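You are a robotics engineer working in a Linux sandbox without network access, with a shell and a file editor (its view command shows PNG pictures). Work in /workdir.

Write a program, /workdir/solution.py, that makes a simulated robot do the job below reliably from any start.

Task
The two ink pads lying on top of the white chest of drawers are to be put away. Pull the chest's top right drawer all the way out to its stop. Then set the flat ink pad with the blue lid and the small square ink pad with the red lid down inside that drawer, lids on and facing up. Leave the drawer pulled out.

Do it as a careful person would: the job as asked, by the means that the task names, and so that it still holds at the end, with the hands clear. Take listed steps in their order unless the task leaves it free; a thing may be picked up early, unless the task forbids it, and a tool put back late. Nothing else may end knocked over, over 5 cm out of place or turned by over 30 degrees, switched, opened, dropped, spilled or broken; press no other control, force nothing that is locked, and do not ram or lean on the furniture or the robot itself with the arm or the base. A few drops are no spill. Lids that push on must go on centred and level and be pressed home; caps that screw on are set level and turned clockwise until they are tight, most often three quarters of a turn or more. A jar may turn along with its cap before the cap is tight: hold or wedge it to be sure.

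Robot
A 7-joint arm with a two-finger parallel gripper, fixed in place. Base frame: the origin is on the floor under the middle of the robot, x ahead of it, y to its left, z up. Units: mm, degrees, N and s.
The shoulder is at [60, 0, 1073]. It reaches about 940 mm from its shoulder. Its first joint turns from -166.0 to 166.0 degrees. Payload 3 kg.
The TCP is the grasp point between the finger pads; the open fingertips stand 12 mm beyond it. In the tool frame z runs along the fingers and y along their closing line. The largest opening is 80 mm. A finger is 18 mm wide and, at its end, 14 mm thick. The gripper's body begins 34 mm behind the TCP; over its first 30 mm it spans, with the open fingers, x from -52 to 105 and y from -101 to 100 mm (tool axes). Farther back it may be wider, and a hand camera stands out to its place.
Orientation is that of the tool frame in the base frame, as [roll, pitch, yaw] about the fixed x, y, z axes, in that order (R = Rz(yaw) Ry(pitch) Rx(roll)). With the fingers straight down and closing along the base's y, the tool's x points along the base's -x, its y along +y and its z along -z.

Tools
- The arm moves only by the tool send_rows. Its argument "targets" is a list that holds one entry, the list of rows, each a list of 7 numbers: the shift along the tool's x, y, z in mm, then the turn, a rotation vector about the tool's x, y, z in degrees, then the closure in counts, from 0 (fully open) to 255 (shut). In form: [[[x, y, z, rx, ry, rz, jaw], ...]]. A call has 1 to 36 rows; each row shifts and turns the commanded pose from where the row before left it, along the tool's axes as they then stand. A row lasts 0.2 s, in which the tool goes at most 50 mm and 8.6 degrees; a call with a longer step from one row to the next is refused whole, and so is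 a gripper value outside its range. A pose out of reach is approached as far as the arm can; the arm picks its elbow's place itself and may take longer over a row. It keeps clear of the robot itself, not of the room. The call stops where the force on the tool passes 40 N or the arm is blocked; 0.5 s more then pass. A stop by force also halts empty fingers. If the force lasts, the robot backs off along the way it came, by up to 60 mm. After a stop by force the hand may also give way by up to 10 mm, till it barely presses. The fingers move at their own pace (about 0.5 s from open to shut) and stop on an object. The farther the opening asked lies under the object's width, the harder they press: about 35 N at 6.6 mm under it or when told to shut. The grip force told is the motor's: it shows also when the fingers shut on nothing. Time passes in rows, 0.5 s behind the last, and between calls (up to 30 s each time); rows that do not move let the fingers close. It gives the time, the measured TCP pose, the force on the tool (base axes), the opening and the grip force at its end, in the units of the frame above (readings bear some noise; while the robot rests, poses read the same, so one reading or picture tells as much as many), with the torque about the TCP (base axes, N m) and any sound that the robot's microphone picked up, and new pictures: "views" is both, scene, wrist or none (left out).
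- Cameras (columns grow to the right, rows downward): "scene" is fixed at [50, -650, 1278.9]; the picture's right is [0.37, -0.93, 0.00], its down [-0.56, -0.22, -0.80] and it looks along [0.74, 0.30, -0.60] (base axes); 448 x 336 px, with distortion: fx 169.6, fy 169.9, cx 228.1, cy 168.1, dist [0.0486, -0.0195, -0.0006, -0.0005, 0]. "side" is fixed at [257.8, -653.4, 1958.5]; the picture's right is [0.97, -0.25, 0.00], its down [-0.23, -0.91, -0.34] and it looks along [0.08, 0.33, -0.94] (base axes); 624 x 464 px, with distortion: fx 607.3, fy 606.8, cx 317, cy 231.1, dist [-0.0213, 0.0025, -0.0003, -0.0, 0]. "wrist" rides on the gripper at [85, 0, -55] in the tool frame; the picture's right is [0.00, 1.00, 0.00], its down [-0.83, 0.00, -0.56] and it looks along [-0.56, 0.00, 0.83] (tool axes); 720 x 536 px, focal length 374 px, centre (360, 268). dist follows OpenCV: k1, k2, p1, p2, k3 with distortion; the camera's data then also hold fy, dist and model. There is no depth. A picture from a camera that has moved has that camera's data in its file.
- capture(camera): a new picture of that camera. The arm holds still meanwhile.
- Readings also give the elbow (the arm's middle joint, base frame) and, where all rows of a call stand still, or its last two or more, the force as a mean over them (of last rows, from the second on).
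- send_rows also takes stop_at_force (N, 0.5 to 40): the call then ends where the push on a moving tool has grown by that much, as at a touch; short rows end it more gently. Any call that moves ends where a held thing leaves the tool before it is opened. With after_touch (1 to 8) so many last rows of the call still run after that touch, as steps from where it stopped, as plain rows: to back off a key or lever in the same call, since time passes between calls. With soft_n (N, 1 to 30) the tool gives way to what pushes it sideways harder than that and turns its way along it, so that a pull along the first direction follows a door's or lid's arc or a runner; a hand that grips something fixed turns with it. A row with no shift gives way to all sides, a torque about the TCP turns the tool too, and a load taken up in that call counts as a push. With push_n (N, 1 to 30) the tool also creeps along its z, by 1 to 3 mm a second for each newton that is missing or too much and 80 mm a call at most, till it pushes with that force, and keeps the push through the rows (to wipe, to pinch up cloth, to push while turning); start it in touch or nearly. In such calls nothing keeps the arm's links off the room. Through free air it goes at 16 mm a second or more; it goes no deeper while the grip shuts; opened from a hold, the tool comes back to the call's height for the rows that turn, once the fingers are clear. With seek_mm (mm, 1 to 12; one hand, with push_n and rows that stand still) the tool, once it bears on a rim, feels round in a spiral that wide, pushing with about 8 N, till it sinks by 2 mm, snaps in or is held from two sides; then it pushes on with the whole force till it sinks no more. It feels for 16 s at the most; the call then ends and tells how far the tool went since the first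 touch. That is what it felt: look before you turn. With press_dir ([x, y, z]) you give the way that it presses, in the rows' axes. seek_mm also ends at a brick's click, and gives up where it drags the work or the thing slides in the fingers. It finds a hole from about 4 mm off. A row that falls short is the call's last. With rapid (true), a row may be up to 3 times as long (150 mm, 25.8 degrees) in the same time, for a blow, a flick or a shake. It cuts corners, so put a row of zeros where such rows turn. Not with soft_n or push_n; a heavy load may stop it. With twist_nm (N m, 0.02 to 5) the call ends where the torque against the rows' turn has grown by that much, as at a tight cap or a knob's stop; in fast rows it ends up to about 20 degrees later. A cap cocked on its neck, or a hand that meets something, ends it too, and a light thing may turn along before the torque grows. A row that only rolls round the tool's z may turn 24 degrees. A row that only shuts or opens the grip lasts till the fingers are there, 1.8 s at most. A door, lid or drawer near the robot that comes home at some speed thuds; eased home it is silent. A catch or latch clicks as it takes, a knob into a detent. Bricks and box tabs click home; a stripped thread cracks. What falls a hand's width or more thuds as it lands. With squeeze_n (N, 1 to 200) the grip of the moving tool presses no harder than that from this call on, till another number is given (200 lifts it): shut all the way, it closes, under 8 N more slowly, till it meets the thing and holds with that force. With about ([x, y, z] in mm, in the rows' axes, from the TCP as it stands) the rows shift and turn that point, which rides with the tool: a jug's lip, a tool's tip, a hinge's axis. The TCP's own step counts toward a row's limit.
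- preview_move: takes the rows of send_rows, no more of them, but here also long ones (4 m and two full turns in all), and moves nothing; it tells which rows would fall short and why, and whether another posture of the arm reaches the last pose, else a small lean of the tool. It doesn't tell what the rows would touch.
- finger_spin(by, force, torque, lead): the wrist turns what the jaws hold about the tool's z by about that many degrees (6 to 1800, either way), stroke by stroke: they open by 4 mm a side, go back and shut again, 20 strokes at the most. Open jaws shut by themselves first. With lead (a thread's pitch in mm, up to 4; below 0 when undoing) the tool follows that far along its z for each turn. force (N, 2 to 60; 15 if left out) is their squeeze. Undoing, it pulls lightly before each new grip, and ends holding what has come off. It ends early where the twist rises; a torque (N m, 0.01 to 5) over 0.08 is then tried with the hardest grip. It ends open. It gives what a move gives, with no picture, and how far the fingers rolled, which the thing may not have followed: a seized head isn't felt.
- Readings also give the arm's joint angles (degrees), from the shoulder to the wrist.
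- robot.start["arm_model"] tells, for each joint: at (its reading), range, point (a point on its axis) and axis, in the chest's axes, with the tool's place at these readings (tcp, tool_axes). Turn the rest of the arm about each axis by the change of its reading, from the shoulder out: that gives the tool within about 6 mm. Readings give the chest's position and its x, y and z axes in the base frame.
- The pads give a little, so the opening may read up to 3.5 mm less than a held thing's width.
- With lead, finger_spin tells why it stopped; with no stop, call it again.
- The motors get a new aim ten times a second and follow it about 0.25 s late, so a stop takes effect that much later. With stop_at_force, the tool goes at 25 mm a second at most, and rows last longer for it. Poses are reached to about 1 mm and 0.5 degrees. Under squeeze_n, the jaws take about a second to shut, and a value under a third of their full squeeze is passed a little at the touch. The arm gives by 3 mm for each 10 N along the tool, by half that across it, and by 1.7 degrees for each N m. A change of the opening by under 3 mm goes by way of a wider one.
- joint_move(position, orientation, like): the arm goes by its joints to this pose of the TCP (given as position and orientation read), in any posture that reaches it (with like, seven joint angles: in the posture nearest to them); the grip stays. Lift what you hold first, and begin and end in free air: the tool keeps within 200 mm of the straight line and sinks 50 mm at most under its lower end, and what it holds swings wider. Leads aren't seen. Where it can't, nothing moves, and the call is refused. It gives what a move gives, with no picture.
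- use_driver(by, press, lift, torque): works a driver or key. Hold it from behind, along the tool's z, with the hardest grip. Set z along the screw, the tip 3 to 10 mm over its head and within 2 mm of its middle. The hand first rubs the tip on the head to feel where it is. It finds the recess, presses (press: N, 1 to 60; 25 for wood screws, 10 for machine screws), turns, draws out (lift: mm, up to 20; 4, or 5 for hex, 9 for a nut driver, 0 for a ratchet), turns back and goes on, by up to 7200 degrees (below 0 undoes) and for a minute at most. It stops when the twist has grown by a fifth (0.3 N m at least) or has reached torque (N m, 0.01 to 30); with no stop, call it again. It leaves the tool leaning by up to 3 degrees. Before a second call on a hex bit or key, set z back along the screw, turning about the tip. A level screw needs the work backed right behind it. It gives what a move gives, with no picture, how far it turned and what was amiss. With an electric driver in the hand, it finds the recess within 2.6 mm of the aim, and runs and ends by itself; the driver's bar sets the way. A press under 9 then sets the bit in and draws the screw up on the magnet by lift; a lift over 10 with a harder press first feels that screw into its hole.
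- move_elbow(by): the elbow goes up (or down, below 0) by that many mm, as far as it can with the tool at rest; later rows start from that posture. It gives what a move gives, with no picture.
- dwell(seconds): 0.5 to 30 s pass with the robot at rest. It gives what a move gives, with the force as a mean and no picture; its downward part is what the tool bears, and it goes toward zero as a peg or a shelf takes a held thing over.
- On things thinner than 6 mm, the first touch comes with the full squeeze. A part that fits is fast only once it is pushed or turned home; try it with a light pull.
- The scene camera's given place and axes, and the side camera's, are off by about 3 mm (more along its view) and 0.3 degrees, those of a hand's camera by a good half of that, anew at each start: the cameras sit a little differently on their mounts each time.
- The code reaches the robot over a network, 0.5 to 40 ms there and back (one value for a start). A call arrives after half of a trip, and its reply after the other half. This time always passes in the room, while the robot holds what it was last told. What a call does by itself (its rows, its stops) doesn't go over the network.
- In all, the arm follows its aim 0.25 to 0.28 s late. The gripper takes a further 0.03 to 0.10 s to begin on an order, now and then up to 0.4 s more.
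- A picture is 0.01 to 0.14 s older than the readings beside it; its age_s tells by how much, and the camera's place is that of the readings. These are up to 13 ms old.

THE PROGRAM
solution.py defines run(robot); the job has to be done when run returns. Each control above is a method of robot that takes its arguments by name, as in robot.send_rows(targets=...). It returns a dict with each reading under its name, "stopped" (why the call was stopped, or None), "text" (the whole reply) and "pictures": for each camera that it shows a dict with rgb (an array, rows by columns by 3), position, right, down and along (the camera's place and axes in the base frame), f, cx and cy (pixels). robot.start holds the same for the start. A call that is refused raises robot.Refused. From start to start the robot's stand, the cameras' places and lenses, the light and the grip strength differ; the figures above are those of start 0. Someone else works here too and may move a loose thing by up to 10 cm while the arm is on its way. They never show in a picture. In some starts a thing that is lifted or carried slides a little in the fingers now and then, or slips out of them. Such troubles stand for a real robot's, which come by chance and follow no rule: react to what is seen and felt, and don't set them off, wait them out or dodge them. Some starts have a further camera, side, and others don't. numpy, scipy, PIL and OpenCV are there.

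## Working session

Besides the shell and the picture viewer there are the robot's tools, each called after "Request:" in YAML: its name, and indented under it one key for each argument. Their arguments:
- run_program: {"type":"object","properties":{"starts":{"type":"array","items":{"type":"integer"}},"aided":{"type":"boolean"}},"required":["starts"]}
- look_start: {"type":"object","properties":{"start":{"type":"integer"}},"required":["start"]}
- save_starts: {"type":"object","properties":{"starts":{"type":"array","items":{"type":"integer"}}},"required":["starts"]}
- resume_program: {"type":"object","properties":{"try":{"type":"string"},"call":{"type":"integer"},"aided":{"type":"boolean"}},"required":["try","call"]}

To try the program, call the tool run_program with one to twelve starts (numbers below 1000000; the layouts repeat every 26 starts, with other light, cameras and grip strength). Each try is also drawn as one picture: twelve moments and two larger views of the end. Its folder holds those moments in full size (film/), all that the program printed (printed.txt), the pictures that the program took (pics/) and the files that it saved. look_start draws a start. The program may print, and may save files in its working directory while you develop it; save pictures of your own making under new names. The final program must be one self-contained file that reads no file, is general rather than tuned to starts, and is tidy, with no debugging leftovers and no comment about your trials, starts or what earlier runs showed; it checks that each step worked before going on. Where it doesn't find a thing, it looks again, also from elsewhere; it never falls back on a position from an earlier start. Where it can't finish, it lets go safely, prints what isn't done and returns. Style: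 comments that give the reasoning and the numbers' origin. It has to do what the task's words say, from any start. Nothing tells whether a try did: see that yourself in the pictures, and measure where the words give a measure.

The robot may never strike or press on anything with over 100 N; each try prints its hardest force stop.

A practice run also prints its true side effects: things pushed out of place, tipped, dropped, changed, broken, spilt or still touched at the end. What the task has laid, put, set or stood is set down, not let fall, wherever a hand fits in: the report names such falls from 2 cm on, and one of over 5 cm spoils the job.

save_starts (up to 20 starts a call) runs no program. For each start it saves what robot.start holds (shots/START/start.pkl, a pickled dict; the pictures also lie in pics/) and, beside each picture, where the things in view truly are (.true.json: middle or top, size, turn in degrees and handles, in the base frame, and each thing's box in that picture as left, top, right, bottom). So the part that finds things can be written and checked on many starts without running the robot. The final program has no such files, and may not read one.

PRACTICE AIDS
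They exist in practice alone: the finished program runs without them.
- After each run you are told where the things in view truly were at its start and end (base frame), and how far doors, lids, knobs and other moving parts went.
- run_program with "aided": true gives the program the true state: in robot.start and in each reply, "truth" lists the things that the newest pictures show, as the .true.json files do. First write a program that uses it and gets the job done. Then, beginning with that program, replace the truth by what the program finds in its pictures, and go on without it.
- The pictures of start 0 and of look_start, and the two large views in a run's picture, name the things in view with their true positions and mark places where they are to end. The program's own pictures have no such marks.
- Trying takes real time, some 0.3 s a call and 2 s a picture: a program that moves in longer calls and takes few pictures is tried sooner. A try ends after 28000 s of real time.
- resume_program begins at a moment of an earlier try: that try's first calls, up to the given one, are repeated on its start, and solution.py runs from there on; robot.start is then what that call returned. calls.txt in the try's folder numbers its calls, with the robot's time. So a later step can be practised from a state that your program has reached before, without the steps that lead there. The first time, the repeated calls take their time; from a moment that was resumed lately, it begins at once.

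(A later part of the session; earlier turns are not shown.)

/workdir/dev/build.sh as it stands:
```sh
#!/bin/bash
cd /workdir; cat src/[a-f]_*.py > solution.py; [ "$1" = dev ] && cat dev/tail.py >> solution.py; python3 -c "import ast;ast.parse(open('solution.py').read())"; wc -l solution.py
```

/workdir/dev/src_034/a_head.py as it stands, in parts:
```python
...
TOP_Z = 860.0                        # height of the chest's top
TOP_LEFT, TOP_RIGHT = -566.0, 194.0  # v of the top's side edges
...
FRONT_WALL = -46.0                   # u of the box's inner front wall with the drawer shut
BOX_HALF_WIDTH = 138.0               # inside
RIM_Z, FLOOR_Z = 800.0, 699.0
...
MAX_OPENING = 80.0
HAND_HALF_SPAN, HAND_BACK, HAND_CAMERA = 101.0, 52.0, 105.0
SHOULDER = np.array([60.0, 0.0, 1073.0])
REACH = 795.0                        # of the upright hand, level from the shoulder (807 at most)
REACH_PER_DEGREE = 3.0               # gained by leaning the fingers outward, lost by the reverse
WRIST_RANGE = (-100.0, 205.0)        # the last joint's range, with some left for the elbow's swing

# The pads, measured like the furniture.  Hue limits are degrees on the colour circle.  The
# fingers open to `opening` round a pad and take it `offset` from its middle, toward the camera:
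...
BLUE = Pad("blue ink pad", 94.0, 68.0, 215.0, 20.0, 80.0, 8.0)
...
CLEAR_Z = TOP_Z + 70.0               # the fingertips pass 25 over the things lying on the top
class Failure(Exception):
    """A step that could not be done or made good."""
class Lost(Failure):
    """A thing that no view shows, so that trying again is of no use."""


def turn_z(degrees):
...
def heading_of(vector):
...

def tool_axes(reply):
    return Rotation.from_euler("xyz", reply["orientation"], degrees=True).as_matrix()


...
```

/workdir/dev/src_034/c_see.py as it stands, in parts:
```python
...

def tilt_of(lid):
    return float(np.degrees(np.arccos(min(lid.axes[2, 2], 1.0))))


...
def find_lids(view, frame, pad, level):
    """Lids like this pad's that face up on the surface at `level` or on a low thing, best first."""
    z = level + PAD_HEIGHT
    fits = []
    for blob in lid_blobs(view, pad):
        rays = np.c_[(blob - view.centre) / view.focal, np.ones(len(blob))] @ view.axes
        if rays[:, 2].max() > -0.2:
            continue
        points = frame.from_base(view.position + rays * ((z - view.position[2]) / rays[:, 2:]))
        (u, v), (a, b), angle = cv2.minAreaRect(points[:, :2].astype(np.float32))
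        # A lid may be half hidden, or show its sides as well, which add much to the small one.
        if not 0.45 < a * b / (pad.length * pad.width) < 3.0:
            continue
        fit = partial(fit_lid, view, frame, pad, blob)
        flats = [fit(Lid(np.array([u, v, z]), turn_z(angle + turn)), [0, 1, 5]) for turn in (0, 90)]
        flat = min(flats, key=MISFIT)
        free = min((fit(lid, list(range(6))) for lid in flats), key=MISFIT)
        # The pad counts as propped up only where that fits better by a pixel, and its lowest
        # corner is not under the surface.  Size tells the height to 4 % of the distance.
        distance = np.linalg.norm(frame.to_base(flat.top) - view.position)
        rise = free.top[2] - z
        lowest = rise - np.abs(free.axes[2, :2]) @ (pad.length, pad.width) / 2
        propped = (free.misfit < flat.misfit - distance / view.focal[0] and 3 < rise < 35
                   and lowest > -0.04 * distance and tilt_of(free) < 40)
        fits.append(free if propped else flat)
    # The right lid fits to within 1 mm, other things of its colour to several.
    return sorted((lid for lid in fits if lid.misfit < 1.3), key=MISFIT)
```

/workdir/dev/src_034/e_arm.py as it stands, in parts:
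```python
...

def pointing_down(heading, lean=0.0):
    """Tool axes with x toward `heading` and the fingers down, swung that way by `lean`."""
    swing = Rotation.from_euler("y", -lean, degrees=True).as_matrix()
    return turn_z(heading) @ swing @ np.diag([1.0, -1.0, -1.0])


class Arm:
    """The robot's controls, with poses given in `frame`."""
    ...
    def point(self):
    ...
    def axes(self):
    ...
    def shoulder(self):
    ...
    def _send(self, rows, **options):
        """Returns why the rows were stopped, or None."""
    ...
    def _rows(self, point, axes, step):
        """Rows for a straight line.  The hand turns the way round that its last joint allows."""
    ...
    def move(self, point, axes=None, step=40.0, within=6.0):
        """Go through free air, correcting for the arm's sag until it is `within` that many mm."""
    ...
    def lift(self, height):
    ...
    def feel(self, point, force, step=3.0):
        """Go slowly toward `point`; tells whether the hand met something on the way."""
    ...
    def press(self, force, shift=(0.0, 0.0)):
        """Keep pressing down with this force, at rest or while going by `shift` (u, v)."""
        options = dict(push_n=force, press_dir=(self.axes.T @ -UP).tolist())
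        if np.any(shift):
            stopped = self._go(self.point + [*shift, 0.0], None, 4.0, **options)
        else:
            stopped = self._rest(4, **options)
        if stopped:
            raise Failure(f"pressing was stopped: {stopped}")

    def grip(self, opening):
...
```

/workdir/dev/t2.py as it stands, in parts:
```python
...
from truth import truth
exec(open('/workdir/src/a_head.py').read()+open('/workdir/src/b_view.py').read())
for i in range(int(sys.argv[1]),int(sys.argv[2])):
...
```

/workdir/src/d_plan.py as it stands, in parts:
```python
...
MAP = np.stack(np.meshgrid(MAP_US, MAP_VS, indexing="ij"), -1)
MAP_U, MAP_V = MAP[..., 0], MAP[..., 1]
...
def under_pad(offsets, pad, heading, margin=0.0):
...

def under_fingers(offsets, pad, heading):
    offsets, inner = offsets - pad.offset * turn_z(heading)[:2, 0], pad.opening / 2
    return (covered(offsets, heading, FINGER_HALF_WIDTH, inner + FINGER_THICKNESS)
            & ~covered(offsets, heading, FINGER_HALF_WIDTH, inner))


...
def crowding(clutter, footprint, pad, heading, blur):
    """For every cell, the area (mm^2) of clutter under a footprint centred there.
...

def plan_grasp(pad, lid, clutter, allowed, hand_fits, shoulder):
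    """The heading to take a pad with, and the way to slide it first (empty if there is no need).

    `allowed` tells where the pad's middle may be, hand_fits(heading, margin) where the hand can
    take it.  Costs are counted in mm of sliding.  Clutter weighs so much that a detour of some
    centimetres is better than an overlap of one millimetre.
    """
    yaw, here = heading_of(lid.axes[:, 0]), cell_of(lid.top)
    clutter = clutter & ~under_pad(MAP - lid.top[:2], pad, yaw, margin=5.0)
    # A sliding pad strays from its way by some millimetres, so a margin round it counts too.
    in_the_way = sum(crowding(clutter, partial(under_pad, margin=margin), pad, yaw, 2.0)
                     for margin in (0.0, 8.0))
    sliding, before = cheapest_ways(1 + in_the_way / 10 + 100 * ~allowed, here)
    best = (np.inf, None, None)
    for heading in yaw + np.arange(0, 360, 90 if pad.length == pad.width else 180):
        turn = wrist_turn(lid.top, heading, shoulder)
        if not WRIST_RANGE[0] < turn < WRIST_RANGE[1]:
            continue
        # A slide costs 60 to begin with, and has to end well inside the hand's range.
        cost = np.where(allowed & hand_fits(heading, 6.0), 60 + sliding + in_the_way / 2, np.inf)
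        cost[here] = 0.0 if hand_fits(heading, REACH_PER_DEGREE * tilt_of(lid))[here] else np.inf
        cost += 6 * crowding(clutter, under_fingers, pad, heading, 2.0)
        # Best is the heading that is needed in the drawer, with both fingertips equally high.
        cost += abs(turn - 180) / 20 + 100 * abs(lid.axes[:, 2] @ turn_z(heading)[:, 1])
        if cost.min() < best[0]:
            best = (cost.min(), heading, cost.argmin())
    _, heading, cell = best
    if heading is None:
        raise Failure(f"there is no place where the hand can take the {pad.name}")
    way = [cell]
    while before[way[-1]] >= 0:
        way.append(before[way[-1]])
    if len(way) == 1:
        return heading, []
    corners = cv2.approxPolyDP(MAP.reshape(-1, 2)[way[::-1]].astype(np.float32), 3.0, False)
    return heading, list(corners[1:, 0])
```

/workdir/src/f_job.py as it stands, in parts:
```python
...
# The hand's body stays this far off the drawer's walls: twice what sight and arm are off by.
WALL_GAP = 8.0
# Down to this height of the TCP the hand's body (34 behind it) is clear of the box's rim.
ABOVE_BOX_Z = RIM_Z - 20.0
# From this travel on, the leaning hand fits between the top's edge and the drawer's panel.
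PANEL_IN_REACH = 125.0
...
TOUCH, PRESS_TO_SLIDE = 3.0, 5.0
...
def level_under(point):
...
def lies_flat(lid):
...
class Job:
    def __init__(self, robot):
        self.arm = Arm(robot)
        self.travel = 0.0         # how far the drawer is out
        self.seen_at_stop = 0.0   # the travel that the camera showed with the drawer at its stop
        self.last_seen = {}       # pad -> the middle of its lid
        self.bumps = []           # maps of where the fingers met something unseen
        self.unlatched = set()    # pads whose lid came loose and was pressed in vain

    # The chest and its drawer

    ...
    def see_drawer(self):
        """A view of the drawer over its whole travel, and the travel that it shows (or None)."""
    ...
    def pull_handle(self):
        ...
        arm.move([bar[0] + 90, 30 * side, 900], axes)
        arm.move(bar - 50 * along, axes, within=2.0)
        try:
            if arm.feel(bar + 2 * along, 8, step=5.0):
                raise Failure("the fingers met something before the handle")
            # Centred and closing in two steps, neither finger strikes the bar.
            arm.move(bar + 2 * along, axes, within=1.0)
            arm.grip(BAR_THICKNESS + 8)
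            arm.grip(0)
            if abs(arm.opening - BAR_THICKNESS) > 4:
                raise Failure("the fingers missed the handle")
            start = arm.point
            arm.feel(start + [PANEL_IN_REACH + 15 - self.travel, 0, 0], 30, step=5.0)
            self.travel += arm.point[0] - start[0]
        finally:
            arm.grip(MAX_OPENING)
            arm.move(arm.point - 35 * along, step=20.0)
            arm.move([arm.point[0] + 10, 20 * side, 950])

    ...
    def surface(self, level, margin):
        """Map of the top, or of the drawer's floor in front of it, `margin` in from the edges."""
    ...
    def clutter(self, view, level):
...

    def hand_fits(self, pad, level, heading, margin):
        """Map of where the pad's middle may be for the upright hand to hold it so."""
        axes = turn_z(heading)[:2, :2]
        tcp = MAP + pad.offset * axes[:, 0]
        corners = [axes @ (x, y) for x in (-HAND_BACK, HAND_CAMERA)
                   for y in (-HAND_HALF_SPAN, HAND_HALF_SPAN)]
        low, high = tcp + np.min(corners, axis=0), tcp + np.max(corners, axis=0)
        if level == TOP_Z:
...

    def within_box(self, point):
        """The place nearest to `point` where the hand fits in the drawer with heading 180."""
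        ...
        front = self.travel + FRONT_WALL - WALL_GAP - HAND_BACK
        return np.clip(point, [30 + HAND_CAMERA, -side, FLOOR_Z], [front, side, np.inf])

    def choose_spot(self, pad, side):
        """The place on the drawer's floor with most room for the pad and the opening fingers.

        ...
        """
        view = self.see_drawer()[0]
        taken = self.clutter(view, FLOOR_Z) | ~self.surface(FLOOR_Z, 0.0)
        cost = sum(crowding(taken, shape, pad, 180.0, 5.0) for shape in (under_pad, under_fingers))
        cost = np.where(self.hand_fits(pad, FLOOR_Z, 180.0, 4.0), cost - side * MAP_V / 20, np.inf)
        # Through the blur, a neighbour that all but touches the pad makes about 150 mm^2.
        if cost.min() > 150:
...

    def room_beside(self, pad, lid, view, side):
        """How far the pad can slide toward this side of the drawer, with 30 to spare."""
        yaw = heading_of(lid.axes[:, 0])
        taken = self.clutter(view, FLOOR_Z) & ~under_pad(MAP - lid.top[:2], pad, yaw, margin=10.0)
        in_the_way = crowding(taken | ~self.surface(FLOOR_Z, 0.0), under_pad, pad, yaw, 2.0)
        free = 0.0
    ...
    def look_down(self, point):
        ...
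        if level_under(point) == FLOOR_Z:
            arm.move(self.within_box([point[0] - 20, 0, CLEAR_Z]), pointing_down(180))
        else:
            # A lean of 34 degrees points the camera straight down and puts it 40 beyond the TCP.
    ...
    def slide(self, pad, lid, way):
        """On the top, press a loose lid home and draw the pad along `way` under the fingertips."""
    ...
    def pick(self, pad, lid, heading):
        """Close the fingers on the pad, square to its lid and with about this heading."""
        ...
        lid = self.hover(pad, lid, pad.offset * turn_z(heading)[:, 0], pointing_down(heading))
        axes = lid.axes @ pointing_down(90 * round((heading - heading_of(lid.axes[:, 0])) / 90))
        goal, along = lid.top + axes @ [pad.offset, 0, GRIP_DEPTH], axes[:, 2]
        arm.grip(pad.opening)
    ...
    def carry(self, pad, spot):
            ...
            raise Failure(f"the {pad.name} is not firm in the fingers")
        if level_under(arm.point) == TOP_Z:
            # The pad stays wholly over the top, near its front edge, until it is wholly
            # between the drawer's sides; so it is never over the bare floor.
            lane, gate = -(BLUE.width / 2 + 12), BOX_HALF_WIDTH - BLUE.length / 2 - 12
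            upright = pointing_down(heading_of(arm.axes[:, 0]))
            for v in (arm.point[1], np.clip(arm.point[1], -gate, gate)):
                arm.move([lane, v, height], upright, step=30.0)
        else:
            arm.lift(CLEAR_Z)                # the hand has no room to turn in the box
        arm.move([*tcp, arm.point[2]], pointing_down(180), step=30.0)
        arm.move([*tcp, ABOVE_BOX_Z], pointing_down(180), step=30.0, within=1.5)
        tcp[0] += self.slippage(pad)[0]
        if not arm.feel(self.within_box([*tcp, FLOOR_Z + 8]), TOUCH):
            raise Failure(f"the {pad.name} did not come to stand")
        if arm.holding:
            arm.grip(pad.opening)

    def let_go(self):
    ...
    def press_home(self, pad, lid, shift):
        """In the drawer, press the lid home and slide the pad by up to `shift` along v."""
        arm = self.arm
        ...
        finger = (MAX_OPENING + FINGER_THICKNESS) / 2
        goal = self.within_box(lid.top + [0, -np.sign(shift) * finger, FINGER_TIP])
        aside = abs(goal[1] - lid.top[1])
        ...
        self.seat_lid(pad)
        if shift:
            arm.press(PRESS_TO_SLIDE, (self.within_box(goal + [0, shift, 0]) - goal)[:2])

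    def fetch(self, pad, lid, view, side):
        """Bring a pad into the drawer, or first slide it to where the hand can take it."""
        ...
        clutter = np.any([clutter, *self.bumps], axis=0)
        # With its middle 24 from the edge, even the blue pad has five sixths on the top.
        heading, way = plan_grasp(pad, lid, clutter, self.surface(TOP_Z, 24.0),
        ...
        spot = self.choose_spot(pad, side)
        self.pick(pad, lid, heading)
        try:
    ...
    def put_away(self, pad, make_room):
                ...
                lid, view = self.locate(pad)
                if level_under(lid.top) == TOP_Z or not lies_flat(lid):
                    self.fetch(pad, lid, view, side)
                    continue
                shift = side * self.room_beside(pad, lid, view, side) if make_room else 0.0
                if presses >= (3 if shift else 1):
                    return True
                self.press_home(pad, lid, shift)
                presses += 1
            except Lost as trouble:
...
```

View /workdir/dev/v.png

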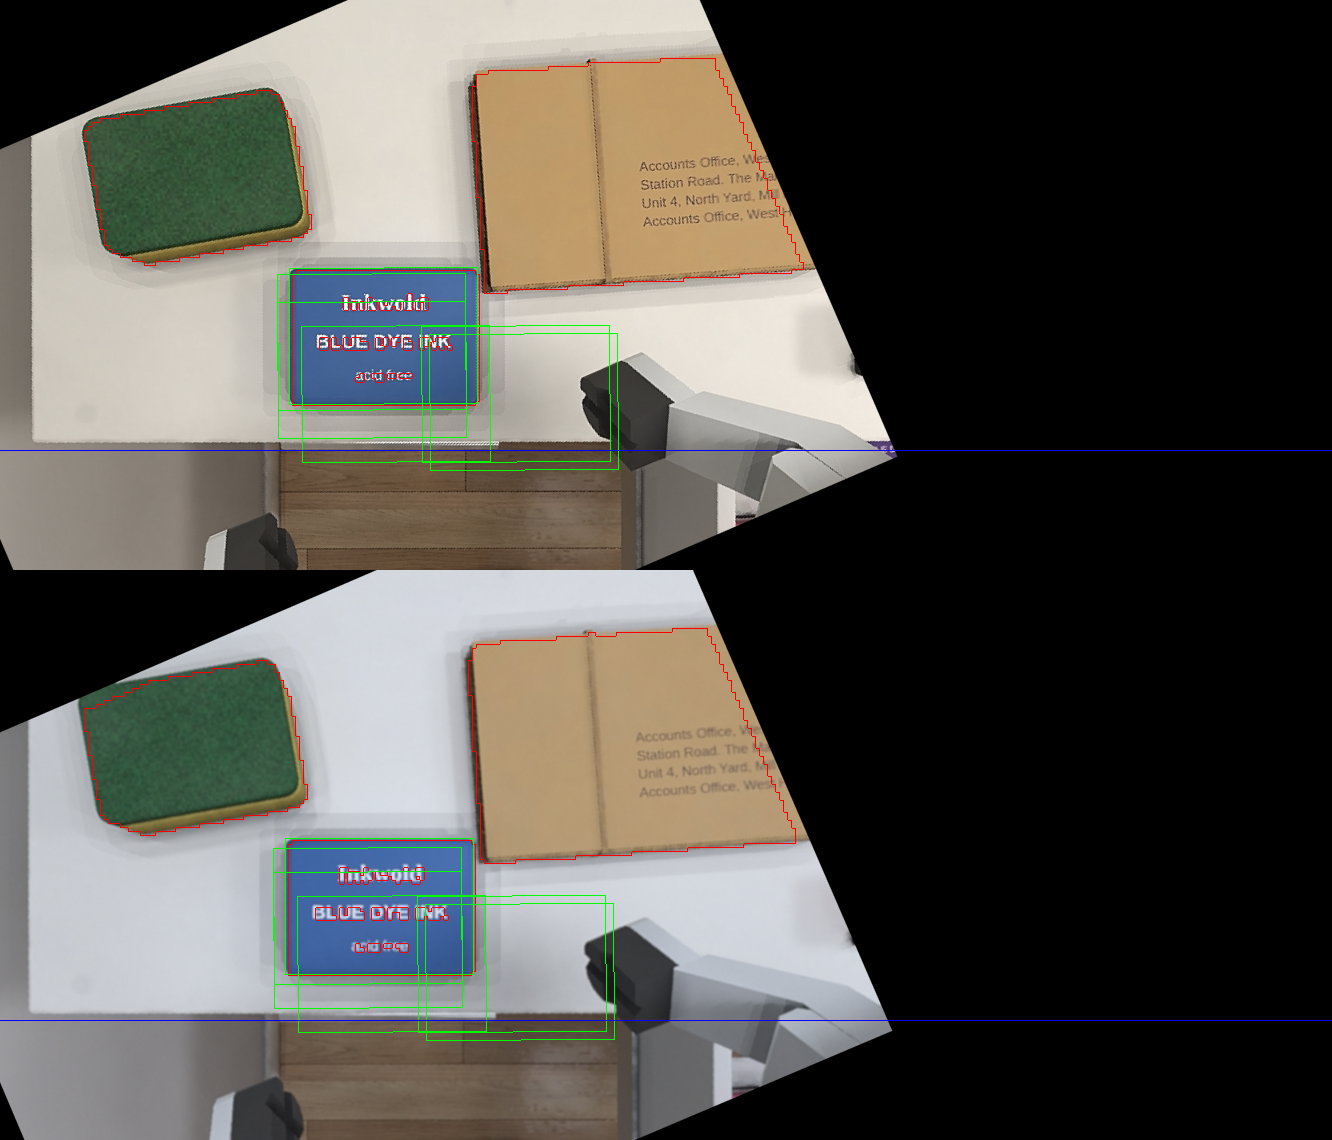

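```bash
cd /workdir && python3 - <<'E'
def sub(p, a, b):
    s=open(p).read(); assert s.count(a)==1, (p, a, s.count(a)); open(p,'w').write(s.replace(a,b))
A,D,F='src/a_head.py','src/d_plan.py','src/f_job.py'
sub(A,'''HAND_HALF_SPAN, HAND_BACK, HAND_CAMERA = 101.0, 52.0, 105.0
''','''HAND_HALF_SPAN, HAND_BACK, HAND_CAMERA = 101.0, 52.0, 105.0
# Within those bounds the room's cameras show a slim body, with the camera on a stalk.  The
# outline stands for the hand from where its body begins to the depth of the drawer.
HAND_OUTLINE = np.array([(x, side * y, z) for side in (-1, 1) for z in (-34, -100)
                         for x, y in ((-HAND_BACK, 45), (-35, HAND_HALF_SPAN),
                                      (35, HAND_HALF_SPAN), (HAND_CAMERA, 45))])
''')
sub(A,'''    """A thing that no view shows, so that trying again is of no use."""''',
      '''    """A thing that no view shows or the hand can't get at: trying again is of no use."""''')
sub(A,'''def tool_axes(reply):''','''def pointing_down(heading, lean=0.0):
    """Tool axes with x toward `heading` and the fingers down, swung that way by `lean`."""
    swing = Rotation.from_euler("y", -lean, degrees=True).as_matrix()
    return turn_z(heading) @ swing @ np.diag([1.0, -1.0, -1.0])


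def tool_axes(reply):''')
sub('src/e_arm.py','''def pointing_down(heading, lean=0.0):
    """Tool axes with x toward `heading` and the fingers down, swung that way by `lean`."""
    swing = Rotation.from_euler("y", -lean, degrees=True).as_matrix()
    return turn_z(heading) @ swing @ np.diag([1.0, -1.0, -1.0])


''','')
sub(D,'''def under_fingers(offsets, pad, heading):''','''def around_lid(pad, lid, margin):
    return under_pad(MAP - lid.top[:2], pad, heading_of(lid.axes[:, 0]), margin)


def under_fingers(offsets, pad, heading):''')
sub(D,'''def plan_grasp(pad, lid, clutter, allowed, hand_fits, shoulder):''','''def square_to(lid, heading):
    """The tool axes that are square to the lid and have about this heading."""
    return lid.axes @ pointing_down(90 * round((heading - heading_of(lid.axes[:, 0])) / 90))


def plan_grasp(pad, lid, clutter, allowed, hand_fits, shoulder):''')
sub(D,'''hand_fits(heading, margin) where the hand can''','''hand_fits(axes, margin) where the hand can''')
sub(D,'''    clutter = clutter & ~under_pad(MAP - lid.top[:2], pad, yaw, margin=5.0)''','''    clutter = clutter & ~around_lid(pad, lid, 5.0)''')
sub(D,'''        cost = np.where(allowed & hand_fits(heading, 6.0), 60 + sliding + in_the_way / 2, np.inf)
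        cost[here] = 0.0 if hand_fits(heading, REACH_PER_DEGREE * tilt_of(lid))[here] else np.inf
        cost += 6 * crowding(clutter, under_fingers, pad, heading, 2.0)
''','''        ends = allowed & hand_fits(pointing_down(heading), 6.0)
        cost = np.where(ends, 60 + sliding + in_the_way / 2, np.inf)
        cost[here] = 0.0 if hand_fits(square_to(lid, heading), 0.0)[here] else np.inf
        cost += 6 * crowding(clutter, under_fingers, pad, heading, 4.0)
''')
sub(D,'''        raise Failure(f"there is no place where''','''        raise Lost(f"there is no place where''')

sub(F,'''        self.bumps = []           # maps of where the fingers met something unseen
''','''        self.bumps = []           # maps of where the fingers met something unseen
        self.contents = np.zeros(MAP_U.shape, bool)  # map of the other things in the drawer
        self.set_down = set()     # pads that the hand stood on the drawer's floor
''')
a=open(F).read(); i=a.index("    def hand_fits("); j=a.index("    def within_box(")
a=a[:i]+'''    def hand_fits(self, pad, level, axes, margin):
        """Map of where the pad's middle may be for the hand to hold it with these axes."""
        tcp = MAP + pad.offset * axes[:2, 0]
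        outline = HAND_OUTLINE @ axes[:2].T
        low, high = tcp + outline.min(axis=0), tcp + outline.max(axis=0)
        if level == TOP_Z:
            reach = REACH - margin - REACH_PER_DEGREE * tilt_of(-axes)
            reached = np.linalg.norm(tcp - self.arm.shoulder[:2], axis=-1) < reach
            return reached & (low[..., 1] > TOP_LEFT + margin)   # a wall stands beyond that edge
        # The hand is down in the box then.  Its wider upper part has to clear the top's edge.
        side = BOX_HALF_WIDTH - WALL_GAP - margin
        front = self.travel + FRONT_WALL - WALL_GAP - margin
        return ((low[..., 0] > EDGE_GAP + margin) & (high[..., 0] < front)
                & (low[..., 1] > -side) & (high[..., 1] < side))

'''+a[j:]
open(F,'w').write(a)
sub(F,'''WALL_GAP = 8.0
''','''WALL_GAP = 8.0
# Higher up, wrist and camera are up to 10 wider than the hand, and have to pass the top's edge.
EDGE_GAP = WALL_GAP + 12.0
''')
sub(F,"        # The hand is down in the box then.  Its wider upper part has to clear the top's edge.\n","")
sub(F,"[30 + HAND_CAMERA, -side, FLOOR_Z]","[EDGE_GAP + HAND_CAMERA, -side, FLOOR_Z]")
sub(F,"def choose_spot(self, pad, side):","def choose_spot(self, pad, lid, side):")
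sub(F,'''        view = self.see_drawer()[0]
        taken = self.clutter(view, FLOOR_Z) | ~self.surface(FLOOR_Z, 0.0)
''','''        seen = self.clutter(self.see_drawer()[0], FLOOR_Z)
        # Under a pad that has fallen into the drawer, the floor is as it was seen before.
        self.contents = np.where(around_lid(pad, lid, 15.0), self.contents, seen)
        taken = self.contents | ~self.surface(FLOOR_Z, 0.0)
''')
sub(F,'''        cost = np.where(self.hand_fits(pad, FLOOR_Z, 180.0, 4.0), cost - side * MAP_V / 20, np.inf)
''','''        fits = self.hand_fits(pad, FLOOR_Z, pointing_down(180), 4.0)
        cost = np.where(fits, cost - side * MAP_V / 20, np.inf)
''')
sub(F,'''        yaw = heading_of(lid.axes[:, 0])
        taken = self.clutter(view, FLOOR_Z) & ~under_pad(MAP - lid.top[:2], pad, yaw, margin=10.0)
''','''        yaw = heading_of(lid.axes[:, 0])
        taken = self.clutter(view, FLOOR_Z) & ~around_lid(pad, lid, 10.0)
''')
sub(F,'''            arm.move(self.within_box([point[0] - 20, 0, CLEAR_Z]), pointing_down(180))
''','''            arm.move([min(point[0] - 20, self.within_box(point)[0]), 0, CLEAR_Z], pointing_down(180))
''')
sub(F,'''        axes = lid.axes @ pointing_down(90 * round((heading - heading_of(lid.axes[:, 0])) / 90))
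''','''        axes = square_to(lid, heading)
''')
sub(F,'''        arm.grip(0)
        # The fingers' rubber''','''        arm.grip(0)
        self.set_down.discard(pad)
        # The fingers' rubber''')
a=open(F).read(); i=a.index("        if level_under(arm.point) == TOP_Z:\n            # The pad stays"); j=a.index("        arm.move([*tcp, ABOVE_BOX_Z], pointing_down(180), step=30.0, within=1.5)")
a=a[:i]+'''        if level_under(arm.point) == TOP_Z:
            # The pad keeps over the top, near its front edge, until it is in line with its
            # place, and sinks as soon as it is past the edge.  So it is never over the room's
            # floor, and never higher than it has to be.
            lane, past = -(BLUE.width / 2 + 12), BLUE.length / 2 + 12
            upright = pointing_down(heading_of(arm.axes[:, 0]))
            arm.move([lane, arm.point[1], height], upright, step=30.0)
            for u in (lane, past):
                arm.move([u, tcp[1], height], pointing_down(180), step=30.0)
        elif abs(heading_of(-arm.axes[:, 0])) > 5:
            arm.lift(TOP_Z)                  # the hand has no room to turn in the box
            arm.move([*tcp, TOP_Z], pointing_down(180), step=30.0)
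'''+a[j:]
open(F,'w').write(a)
sub(F,'''        if not arm.feel(self.within_box([*tcp, FLOOR_Z + 8]), TOUCH):
            raise Failure(f"the {pad.name} did not come to stand")
        if arm.holding:
            arm.grip(pad.opening)
''','''        if not arm.feel(self.within_box([*tcp, FLOOR_Z + 8]), TOUCH) or not arm.holding:
            raise Failure(f"the {pad.name} did not come to stand in the fingers")
        arm.grip(pad.opening)
        self.set_down.add(pad)
''')
sub(F,'''"""In the drawer, press the lid home and slide the pad by up to `shift` along v."""''',
      '''"""In the drawer, press the lid home and slide the pad by up to `shift` (u, v)."""''')
sub(F,"-np.sign(shift) * finger","-np.sign(shift[1]) * finger")
sub(F,'''        if shift:
            arm.press(PRESS_TO_SLIDE, (self.within_box(goal + [0, shift, 0]) - goal)[:2])
''','''        if np.any(shift):
            arm.press(PRESS_TO_SLIDE, (self.within_box(goal + [*shift, 0]) - goal)[:2])
''')
a=open(F).read(); i=a.index("        # With its middle 24 from the edge"); j=a.index("        self.pick(pad, lid, heading)")
a=a[:i]+'''        # With its middle 24 from the edge, even the blue pad has five sixths on the top.  In
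        # the drawer a pad is slid only on the bare floor.
        allowed = self.surface(level, 24.0) & (level == TOP_Z or lies_flat(lid))
        heading, way = plan_grasp(pad, lid, clutter, allowed,
                                  partial(self.hand_fits, pad, level), arm.shoulder)
        if way or arm.lid_loose:
            if level == TOP_Z:
                self.slide(pad, lid, way)
            else:
                self.press_home(pad, lid, way[-1] - lid.top[:2] if way else (0.0, 0.0))
            return
        spot = self.choose_spot(pad, lid, side)
'''+a[j:]
open(F,'w').write(a)
sub(F,'''                if level_under(lid.top) == TOP_Z or not lies_flat(lid):
                    self.fetch(pad, lid, view, side)
                    continue
''','''                # A pad that got into the drawer by falling is taken up and set down properly.
                if level_under(lid.top) == TOP_Z or not lies_flat(lid) or pad not in self.set_down:
                    presses = 0
                    self.fetch(pad, lid, view, side)
                    continue
''')
sub(F,"self.press_home(pad, lid, shift)\n                presses","self.press_home(pad, lid, (0.0, shift))\n                presses")
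C='src/c_see.py'
sub(C,'''def tilt_of(lid):
    return float(np.degrees(np.arccos(min(lid.axes[2, 2], 1.0))))
''','''def tilt_of(axes):
    """The angle between the third of these axes and the vertical."""
    return float(np.degrees(np.arccos(min(abs(axes[2, 2]), 1.0))))
''')
sub(C,"tilt_of(free) < 40","tilt_of(free.axes) < 40")
sub(F,"tilt_of(-axes)","tilt_of(axes)")
E
grep -n "tilt_of" src/*.py; awk 'length>100{print FILENAME": "FNR}' src/*.py; python3 dev/t9.py 039_start919:049 039_start313:048
```

```text
src/c_see.py:71:def tilt_of(axes):
src/c_see.py:158:                   and lowest > -0.04 * distance and tilt_of(free.axes) < 40)
src/f_job.py:188:            reach = REACH - margin - REACH_PER_DEGREE * tilt_of(axes)
src/f_job.py: 247
039_start919 [ -57.  -374.3  880. ] 90.08650924699272 [array([ -54., -380.], dtype=float32), array([ -40., -380.], dtype=float32), array([ -28., -368.], dtype=float32), array([ -28., -284.], dtype=float32), array([ -24., -280.], dtype=float32)]
039_start313 [ -56.6 -376.1  880. ] 90.0843360991114 [array([ -52., -382.], dtype=float32), array([ -40., -382.], dtype=float32), array([ -28., -370.], dtype=float32), array([ -28., -280.], dtype=float32), array([ -24., -276.], dtype=float32)]
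```

```bash
cd /workdir && python3 - <<'E'
def sub(p, a, b):
    s=open(p).read(); assert s.count(a)==1, (p, a, s.count(a)); open(p,'w').write(s.replace(a,b))
sub('src/f_job.py','''            arm.move([min(point[0] - 20, self.within_box(point)[0]), 0, CLEAR_Z], pointing_down(180))
''','''            u = min(point[0] - 20, self.within_box(point)[0])
            arm.move([u, 0, CLEAR_Z], pointing_down(180))
''')
E
cat > dev/drop.py <<'E'

# ---- forced drops over the drawer
import random, os
random.seed(os.urandom(8))
_go0 = Arm._go
_TODO = {68: DROP_BLUE, 38: DROP_RED}
def _go1(s, point, axes, step, **o):
    w = 68 if s.opening > 55 else 38
    if s.holding and s.opening > 30 and _TODO[w] and abs(point[2] - ABOVE_BOX_Z) < 1 and s.point[2] > 890 and not o:
        _TODO[w] = False
        rows = s._rows(np.asarray(point, float), axes, step)
        k = random.randrange(0, len(rows))
        s.jaw = round(255 * (1 - (w + 5) / MAX_OPENING))
        for r in rows[k:]: r[6] = s.jaw
        s._send(rows[:k + 2]); print('forced drop row', k, 'of', len(rows), s.point)
        return 'forced drop'
    return _go0(s, point, axes, step, **o)
Arm._go = _go1
E
dev/build.sh dev
```

```text
1230 solution.py
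```

Request:
run_program:
  starts: [919,3,7,14,0,2]
  aided: true

```text
start 919: the program ran to its end; ended at 263 s after 151 calls; force stops 0; side effects: none; picture: runs/040_start919/film.png
truly, at the start (base frame, mm): top right craft chest drawer middle [715.0, 596.0, 735.0], slid to 0.0 (shut 0.0, open 343.0); blue ink pad middle [376.0, 787.0, 867.0], turned -45.0 degrees; red ink cube middle [566.0, 594.0, 867.0], turned -45.0 degrees; red ink cube lid middle [566.0, 594.0, 874.0], turned -45.0 degrees; kitchen scale tare button middle [726.0, 458.0, 879.0], slid to -0.0 (shut 0.0, open 2.0)
truly, at the end (base frame, mm): top right craft chest drawer middle [472.0, 354.0, 735.0], slid to 343.0 (shut 0.0, open 343.0); blue ink pad middle [382.0, 365.0, 707.0], turned 45.0 degrees; top right craft chest drawer inside top [513.0, 394.0, 699.0], turned -45.0 degrees; red ink cube lid middle [467.0, 314.0, 713.0], turned -45.0 degrees; blue ink pad lid middle [382.0, 365.0, 713.0], turned 45.0 degrees; pink ink pad lid middle [458.0, 427.0, 713.0], turned -42.0 degrees; orange ink pad lid middle [544.0, 341.0, 713.0], turned -48.0 degrees; kitchen scale tare button middle [726.0, 458.0, 879.0], slid to -0.0 (shut 0.0, open 2.0); pink ink pad middle [458.0, 427.0, 707.0], turned -42.0 degrees; orange ink pad middle [544.0, 341.0, 707.0], turned -48.0 degrees; brown ink pad lid middle [529.0, 498.0, 713.0], turned -45.0 degrees; purple ink pad lid middle [615.0, 411.0, 713.0], turned -42.0 degrees; brown ink pad middle [529.0, 498.0, 707.0], turned -45.0 degrees; purple ink pad middle [615.0, 411.0, 707.0], turned -42.0 degrees; kitchen scale middle [742.0, 559.0, 869.0], turned -42.0 degrees; bundle of envelopes middle [552.0, 735.0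, 867.0], turned -41.0 degrees
truly, parts that move: top right craft chest drawer slides from 0 (shut) to 343 (open) mm: 0 at the start, 0 to 343 on the way, 343 at the end; kitchen scale tare button slides from 0 (shut) to 2 (open) mm: -0 at the start, -0 to -0 on the way, -0 at the end; second right craft chest drawer slides from 0 (shut) to 343 (open) mm: 0 at the start, 0 to 0 on the way, 0 at the end; stamp press lid turns from 0 (shut) to 178 (open) degrees: -0 at the start, -0 to -0 on the way, -0 at the end; top left craft chest drawer slides from 0 (shut) to 343 (open) mm: 0 at the start, 0 to 0 on the way, 0 at the end; third right craft chest drawer slides from 0 (shut) to 343 (open) mm: 0 at the start, 0 to 0 on the way, 0 at the end; spray bottle trigger turns from 0 (shut) to 20 (open) degrees: -0 at the start, -0 to -0 on the way, -0 at the end; second left craft chest drawer slides from 0 (shut) to 343 (open) mm: 0 at the start, 0 to 0 on the way, 0 at the end
Trying again: a move was stopped: stopped in row 5: the held thing left the tool; the commanded pose is now the measured one.
Both ink pads lie in the drawer, and the drawer is out at its stop.

start 3: the program ran to its end; ended at 228 s after 130 calls; force stops 0; side effects: none; picture: runs/040_start3/film.png
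truly, at the start (base frame, mm): top right craft chest drawer middle [679.0, 561.0, 735.0], slid to 0.0 (shut 0.0, open 343.0); blue ink pad middle [341.0, 752.0, 867.0], turned -45.0 degrees; red ink cube middle [530.0, 559.0, 867.0], turned -45.0 degrees
truly, at the end (base frame, mm): top right craft chest drawer middle [437.0, 319.0, 735.0], slid to 343.0 (shut 0.0, open 343.0); blue ink pad middle [348.0, 333.0, 707.0], turned 45.0 degrees; top right craft chest drawer inside top [477.0, 359.0, 699.0], turned -45.0 degrees; red ink cube middle [422.0, 269.0, 707.0], turned -45.0 degrees; red ink cube lid middle [422.0, 269.0, 713.0], turned -45.0 degrees; blue ink pad lid middle [348.0, 333.0, 713.0], turned 45.0 degrees; pink ink pad lid middle [423.0, 392.0, 713.0], turned -42.0 degrees; orange ink pad lid middle [509.0, 306.0, 713.0], turned -48.0 degrees; kitchen scale tare button middle [690.0, 423.0, 879.0], slid to -0.0 (shut 0.0, open 2.0); pink ink pad middle [423.0, 392.0, 707.0], turned -42.0 degrees; orange ink pad middle [509.0, 306.0, 707.0], turned -48.0 degrees; brown ink pad lid middle [493.0, 463.0, 713.0], turned -45.0 degrees; purple ink pad lid middle [580.0, 376.0, 713.0], turned -42.0 degrees; brown ink pad middle [493.0, 463.0, 707.0], turned -45.0 degrees; purple ink pad middle [580.0, 376.0, 707.0], turned -42.0 degrees; kitchen scale middle [707.0, 524.0, 869.0], turned -42.0 degrees
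truly, parts that move: top right craft chest drawer slides from 0 (shut) to 343 (open) mm: 0 at the start, 0 to 343 on the way, 343 at the end; kitchen scale tare button slides from 0 (shut) to 2 (open) mm: -0 at the start, -0 to -0 on the way, -0 at the end; second right craft chest drawer slides from 0 (shut) to 343 (open) mm: 0 at the start, 0 to 0 on the way, 0 at the end; stamp press lid turns from 0 (shut) to 178 (open) degrees: -0 at the start, -0 to -0 on the way, -0 at the end; top left craft chest drawer slides from 0 (shut) to 343 (open) mm: 0 at the start, 0 to 0 on the way, 0 at the end; third right craft chest drawer slides from 0 (shut) to 343 (open) mm: 0 at the start, 0 to 0 on the way, 0 at the end; second left craft chest drawer slides from 0 (shut) to 343 (open) mm: 0 at the start, 0 to 0 on the way, 0 at the end
Both ink pads lie in the drawer, and the drawer is out at its stop.

start 7: the program ran to its end; ended at 229 s after 130 calls; force stops 0; side effects: none; picture: runs/040_start7/film.png
truly, at the start (base frame, mm): top right craft chest drawer middle [609.0, 632.0, 735.0], slid to 0.0 (shut 0.0, open 343.0); blue ink pad middle [270.0, 822.0, 867.0], turned -45.0 degrees; red ink cube middle [460.0, 629.0, 867.0], turned -45.0 degrees; red ink cube lid middle [460.0, 629.0, 874.0], turned -45.0 degrees; kitchen scale tare button middle [620.0, 493.0, 879.0], slid to -0.0 (shut 0.0, open 2.0); kitchen scale middle [636.0, 594.0, 869.0], turned -42.0 degrees
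truly, at the end (base frame, mm): top right craft chest drawer middle [366.0, 389.0, 735.0], slid to 343.0 (shut 0.0, open 343.0); blue ink pad middle [277.0, 403.0, 707.0], turned 45.0 degrees; top right craft chest drawer inside top [407.0, 429.0, 699.0], turned -45.0 degrees; red ink cube middle [361.0, 349.0, 707.0], turned -45.0 degrees; red ink cube lid middle [361.0, 349.0, 713.0], turned -45.0 degrees; blue ink pad lid middle [277.0, 403.0, 713.0], turned 45.0 degrees; pink ink pad lid middle [352.0, 462.0, 713.0], turned -42.0 degrees; orange ink pad lid middle [438.0, 376.0, 713.0], turned -48.0 degrees; kitchen scale tare button middle [620.0, 493.0, 879.0], slid to -0.0 (shut 0.0, open 2.0); pink ink pad middle [352.0, 462.0, 707.0], turned -42.0 degrees; orange ink pad middle [438.0, 376.0, 707.0], turned -48.0 degrees; brown ink pad lid middle [423.0, 533.0, 713.0], turned -45.0 degrees; purple ink pad lid middle [509.0, 447.0, 713.0], turned -42.0 degrees; brown ink pad middle [423.0, 533.0, 707.0], turned -45.0 degrees; purple ink pad middle [509.0, 447.0, 707.0], turned -42.0 degrees; kitchen scale middle [636.0, 594.0, 869.0], turned -42.0 degrees
truly, parts that move: top right craft chest drawer slides from 0 (shut) to 343 (open) mm: 0 at the start, 0 to 343 on the way, 343 at the end; kitchen scale tare button slides from 0 (shut) to 2 (open) mm: -0 at the start, -0 to -0 on the way, -0 at the end; second right craft chest drawer slides from 0 (shut) to 343 (open) mm: 0 at the start, 0 to 0 on the way, 0 at the end; top left craft chest drawer slides from 0 (shut) to 343 (open) mm: 0 at the start, 0 to 0 on the way, 0 at the end; third right craft chest drawer slides from 0 (shut) to 343 (open) mm: 0 at the start, 0 to 0 on the way, 0 at the end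; stamp press lid turns from 0 (shut) to 178 (open) degrees: -0 at the start, -0 to -0 on the way, -0 at the end; second left craft chest drawer slides from 0 (shut) to 343 (open) mm: 0 at the start, 0 to 0 on the way, 0 at the end
Both ink pads lie in the drawer, and the drawer is out at its stop.

start 14: the program ran to its end; ended at 227 s after 129 calls; force stops 0; side effects: none; picture: runs/040_start14/film.png
truly, at the start (base frame, mm): top right craft chest drawer middle [750.0, 561.0, 735.0], slid to 0.0 (shut 0.0, open 343.0); blue ink pad middle [411.0, 752.0, 867.0], turned -45.0 degrees; red ink cube middle [601.0, 559.0, 867.0], turned -45.0 degrees
truly, at the end (base frame, mm): top right craft chest drawer middle [508.0, 319.0, 735.0], slid to 342.9 (shut 0.0, open 343.0); blue ink pad middle [420.0, 331.0, 707.0], turned 45.0 degrees; top right craft chest drawer inside top [548.0, 359.0, 699.0], turned -45.0 degrees; red ink cube middle [503.0, 279.0, 707.0], turned -45.0 degrees; red ink cube lid middle [503.0, 279.0, 713.0], turned -45.0 degrees; blue ink pad lid middle [420.0, 331.0, 713.0], turned 45.0 degrees; orange ink pad lid middle [580.0, 306.0, 713.0], turned -48.0 degrees; pink ink pad lid middle [493.0, 392.0, 713.0], turned -42.0 degrees; kitchen scale tare button middle [761.0, 423.0, 879.0], slid to -0.0 (shut 0.0, open 2.0); orange ink pad middle [580.0, 306.0, 707.0], turned -48.0 degrees; pink ink pad middle [493.0, 392.0, 707.0], turned -42.0 degrees; purple ink pad lid middle [650.0, 376.0, 713.0], turned -42.0 degrees; brown ink pad lid middle [564.0, 463.0, 713.0], turned -45.0 degrees; purple ink pad middle [650.0, 376.0, 707.0], turned -42.0 degrees; brown ink pad middle [564.0, 463.0, 707.0],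 turned -45.0 degrees; kitchen scale middle [778.0, 524.0, 869.0], turned -42.0 degrees
truly, parts that move: top right craft chest drawer slides from 0 (shut) to 343 (open) mm: 0 at the start, 0 to 343 on the way, 342.9 at the end; kitchen scale tare button slides from 0 (shut) to 2 (open) mm: -0 at the start, -0 to -0 on the way, -0 at the end; second right craft chest drawer slides from 0 (shut) to 343 (open) mm: 0 at the start, 0 to 0 on the way, 0 at the end; stamp press lid turns from 0 (shut) to 178 (open) degrees: -0 at the start, -0 to -0 on the way, -0 at the end; top left craft chest drawer slides from 0 (shut) to 343 (open) mm: 0 at the start, 0 to 0 on the way, 0 at the end; third right craft chest drawer slides from 0 (shut) to 343 (open) mm: 0 at the start, 0 to 0 on the way, 0 at the end; second left craft chest drawer slides from 0 (shut) to 343 (open) mm: 0 at the start, 0 to 0 on the way, 0 at the end
Both ink pads lie in the drawer, and the drawer is out at its stop.

start 0: the program ran to its end; ended at 205 s after 112 calls; force stops 0; side effects: none; picture: runs/040_start0/film.png
truly, at the start (base frame, mm): top right craft chest drawer middle [490.0, -680.0, 735.0], slid to 0.0 (shut 0.0, open 343.0); blue ink pad middle [681.0, -341.0, 867.0], turned -135.0 degrees; red ink cube middle [488.0, -530.0, 867.0], turned -135.0 degrees; red ink cube lid middle [488.0, -530.0, 874.0], turned -135.0 degrees; kitchen scale tare button middle [352.0, -690.0, 879.0], slid to -0.0 (shut 0.0, open 2.0)
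truly, at the end (base frame, mm): top right craft chest drawer middle [248.0, -437.0, 735.0], slid to 342.9 (shut 0.0, open 343.0); blue ink pad middle [260.0, -350.0, 707.0], turned -44.0 degrees; top right craft chest drawer inside top [288.0, -477.0, 699.0], turned -135.0 degrees; red ink cube middle [208.0, -434.0, 707.0], turned -135.0 degrees; red ink cube lid middle [208.0, -434.0, 713.0], turned -135.0 degrees; blue ink pad lid middle [260.0, -350.0, 713.0], turned -44.0 degrees; orange ink pad lid middle [235.0, -509.0, 713.0], turned -138.0 degrees; pink ink pad lid middle [321.0, -423.0, 713.0], turned -132.0 degrees; kitchen scale tare button middle [352.0, -690.0, 879.0], slid to -0.0 (shut 0.0, open 2.0); orange ink pad middle [235.0, -509.0, 707.0], turned -138.0 degrees; pink ink pad middle [321.0, -423.0, 707.0], turned -132.0 degrees; purple ink pad lid middle [305.0, -580.0, 713.0], turned -132.0 degrees; brown ink pad lid middle [392.0, -494.0, 713.0], turned -135.0 degrees; purple ink pad middle [305.0, -580.0, 707.0], turned -132.0 degrees; brown ink pad middle [392.0, -494.0, 707.0], turned -135.0 degrees; kitchen scale middle [453.0, -707.0, 869.0], turned -132.0 degrees
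truly, parts that move: top right craft chest drawer slides from 0 (shut) to 343 (open) mm: 0 at the start, 0 to 343 on the way, 342.9 at the end; kitchen scale tare button slides from 0 (shut) to 2 (open) mm: -0 at the start, -0 to -0 on the way, -0 at the end; second right craft chest drawer slides from 0 (shut) to 343 (open) mm: 0 at the start, 0 to 0 on the way, 0 at the end; stamp press lid turns from 0 (shut) to 178 (open) degrees: -0 at the start, -0 to -0 on the way, -0 at the end; top left craft chest drawer slides from 0 (shut) to 343 (open) mm: 0 at the start, 0 to 0 on the way, 0 at the end; third right craft chest drawer slides from 0 (shut) to 343 (open) mm: 0 at the start, 0 to 0 on the way, 0 at the end; spray bottle trigger turns from 0 (shut) to 20 (open) degrees: -0 at the start, -0 to -0 on the way, -0 at the end; second left craft chest drawer slides from 0 (shut) to 343 (open) mm: 0 at the start, 0 to 0 on the way, 0 at the end
Both ink pads lie in the drawer, and the drawer is out at its stop.

start 2: the program ran to its end; ended at 266 s after 147 calls; force stops 0; side effects: none; picture: runs/040_start2/film.png
truly, at the start (base frame, mm): top right craft chest drawer middle [827.0, -84.0, 735.0], slid to 0.0 (shut 0.0, open 343.0); blue ink pad middle [723.0, 290.0, 867.0], turned -90.0 degrees; kitchen scale tare button middle [737.0, -190.0, 879.0], slid to -0.0 (shut 0.0, open 2.0); gift box lid middle [575.0, -460.0, 816.0], turned -84.0 degrees; red ink cube lid middle [720.0, 20.0, 874.0], turned -90.0 degrees; gift box middle [575.0, -460.0, 800.0], turned -84.0 degrees
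truly, at the end (base frame, mm): top right craft chest drawer middle [484.0, -84.0, 735.0], slid to 342.9 (shut 0.0, open 343.0); blue ink pad middle [434.0, -8.0, 707.0], turned 0.0 degrees; top right craft chest drawer inside top [541.0, -84.0, 699.0], turned -90.0 degrees; red ink cube lid middle [455.0, -108.0, 713.0], turned 0.0 degrees; blue ink pad lid middle [434.0, -8.0, 713.0], turned 0.0 degrees; pink ink pad lid middle [526.0, -22.0, 713.0], turned -87.0 degrees; orange ink pad lid middle [526.0, -144.0, 713.0], turned -93.0 degrees; kitchen scale tare button middle [737.0, -190.0, 879.0], slid to -0.0 (shut 0.0, open 2.0); pink ink pad middle [526.0, -22.0, 707.0], turned -87.0 degrees; orange ink pad middle [526.0, -144.0, 707.0], turned -93.0 degrees; brown ink pad lid middle [626.0, -22.0, 713.0], turned -90.0 degrees; purple ink pad lid middle [626.0, -144.0, 713.0], turned -87.0 degrees; brown ink pad middle [626.0, -22.0, 707.0], turned -90.0 degrees; purple ink pad middle [626.0, -144.0, 707.0], turned -87.0 degrees; kitchen scale middle [820.0, -130.0, 869.0], turned -87.0 degrees; bundle of envelopes middle [810.0, 130.0, 867.0], turned -86.0 degrees
truly, parts that move: top right craft chest drawer slides from 0 (shut) to 343 (open) mm: 0 at the start, 0 to 343 on the way, 342.9 at the end; kitchen scale tare button slides from 0 (shut) to 2 (open) mm: -0 at the start, -0 to -0 on the way, -0 at the end; second right craft chest drawer slides from 0 (shut) to 343 (open) mm: 0 at the start, 0 to 0 on the way, 0 at the end; stamp press lid turns from 0 (shut) to 178 (open) degrees: -0 at the start, -0 to -0 on the way, -0 at the end; top left craft chest drawer slides from 0 (shut) to 343 (open) mm: 0 at the start, 0 to 0 on the way, 0 at the end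; third right craft chest drawer slides from 0 (shut) to 343 (open) mm: 0 at the start, 0 to 0 on the way, 0 at the end; second left craft chest drawer slides from 0 (shut) to 343 (open) mm: 0 at the start, 0 to 0 on the way, 0 at the end
Trying again: a move was stopped: stopped in row 5: the held thing left the tool; the commanded pose is now the measured one.
Trying again: a finger met something beside the red ink pad.
Both ink pads lie in the drawer, and the drawer is out at its stop.
```

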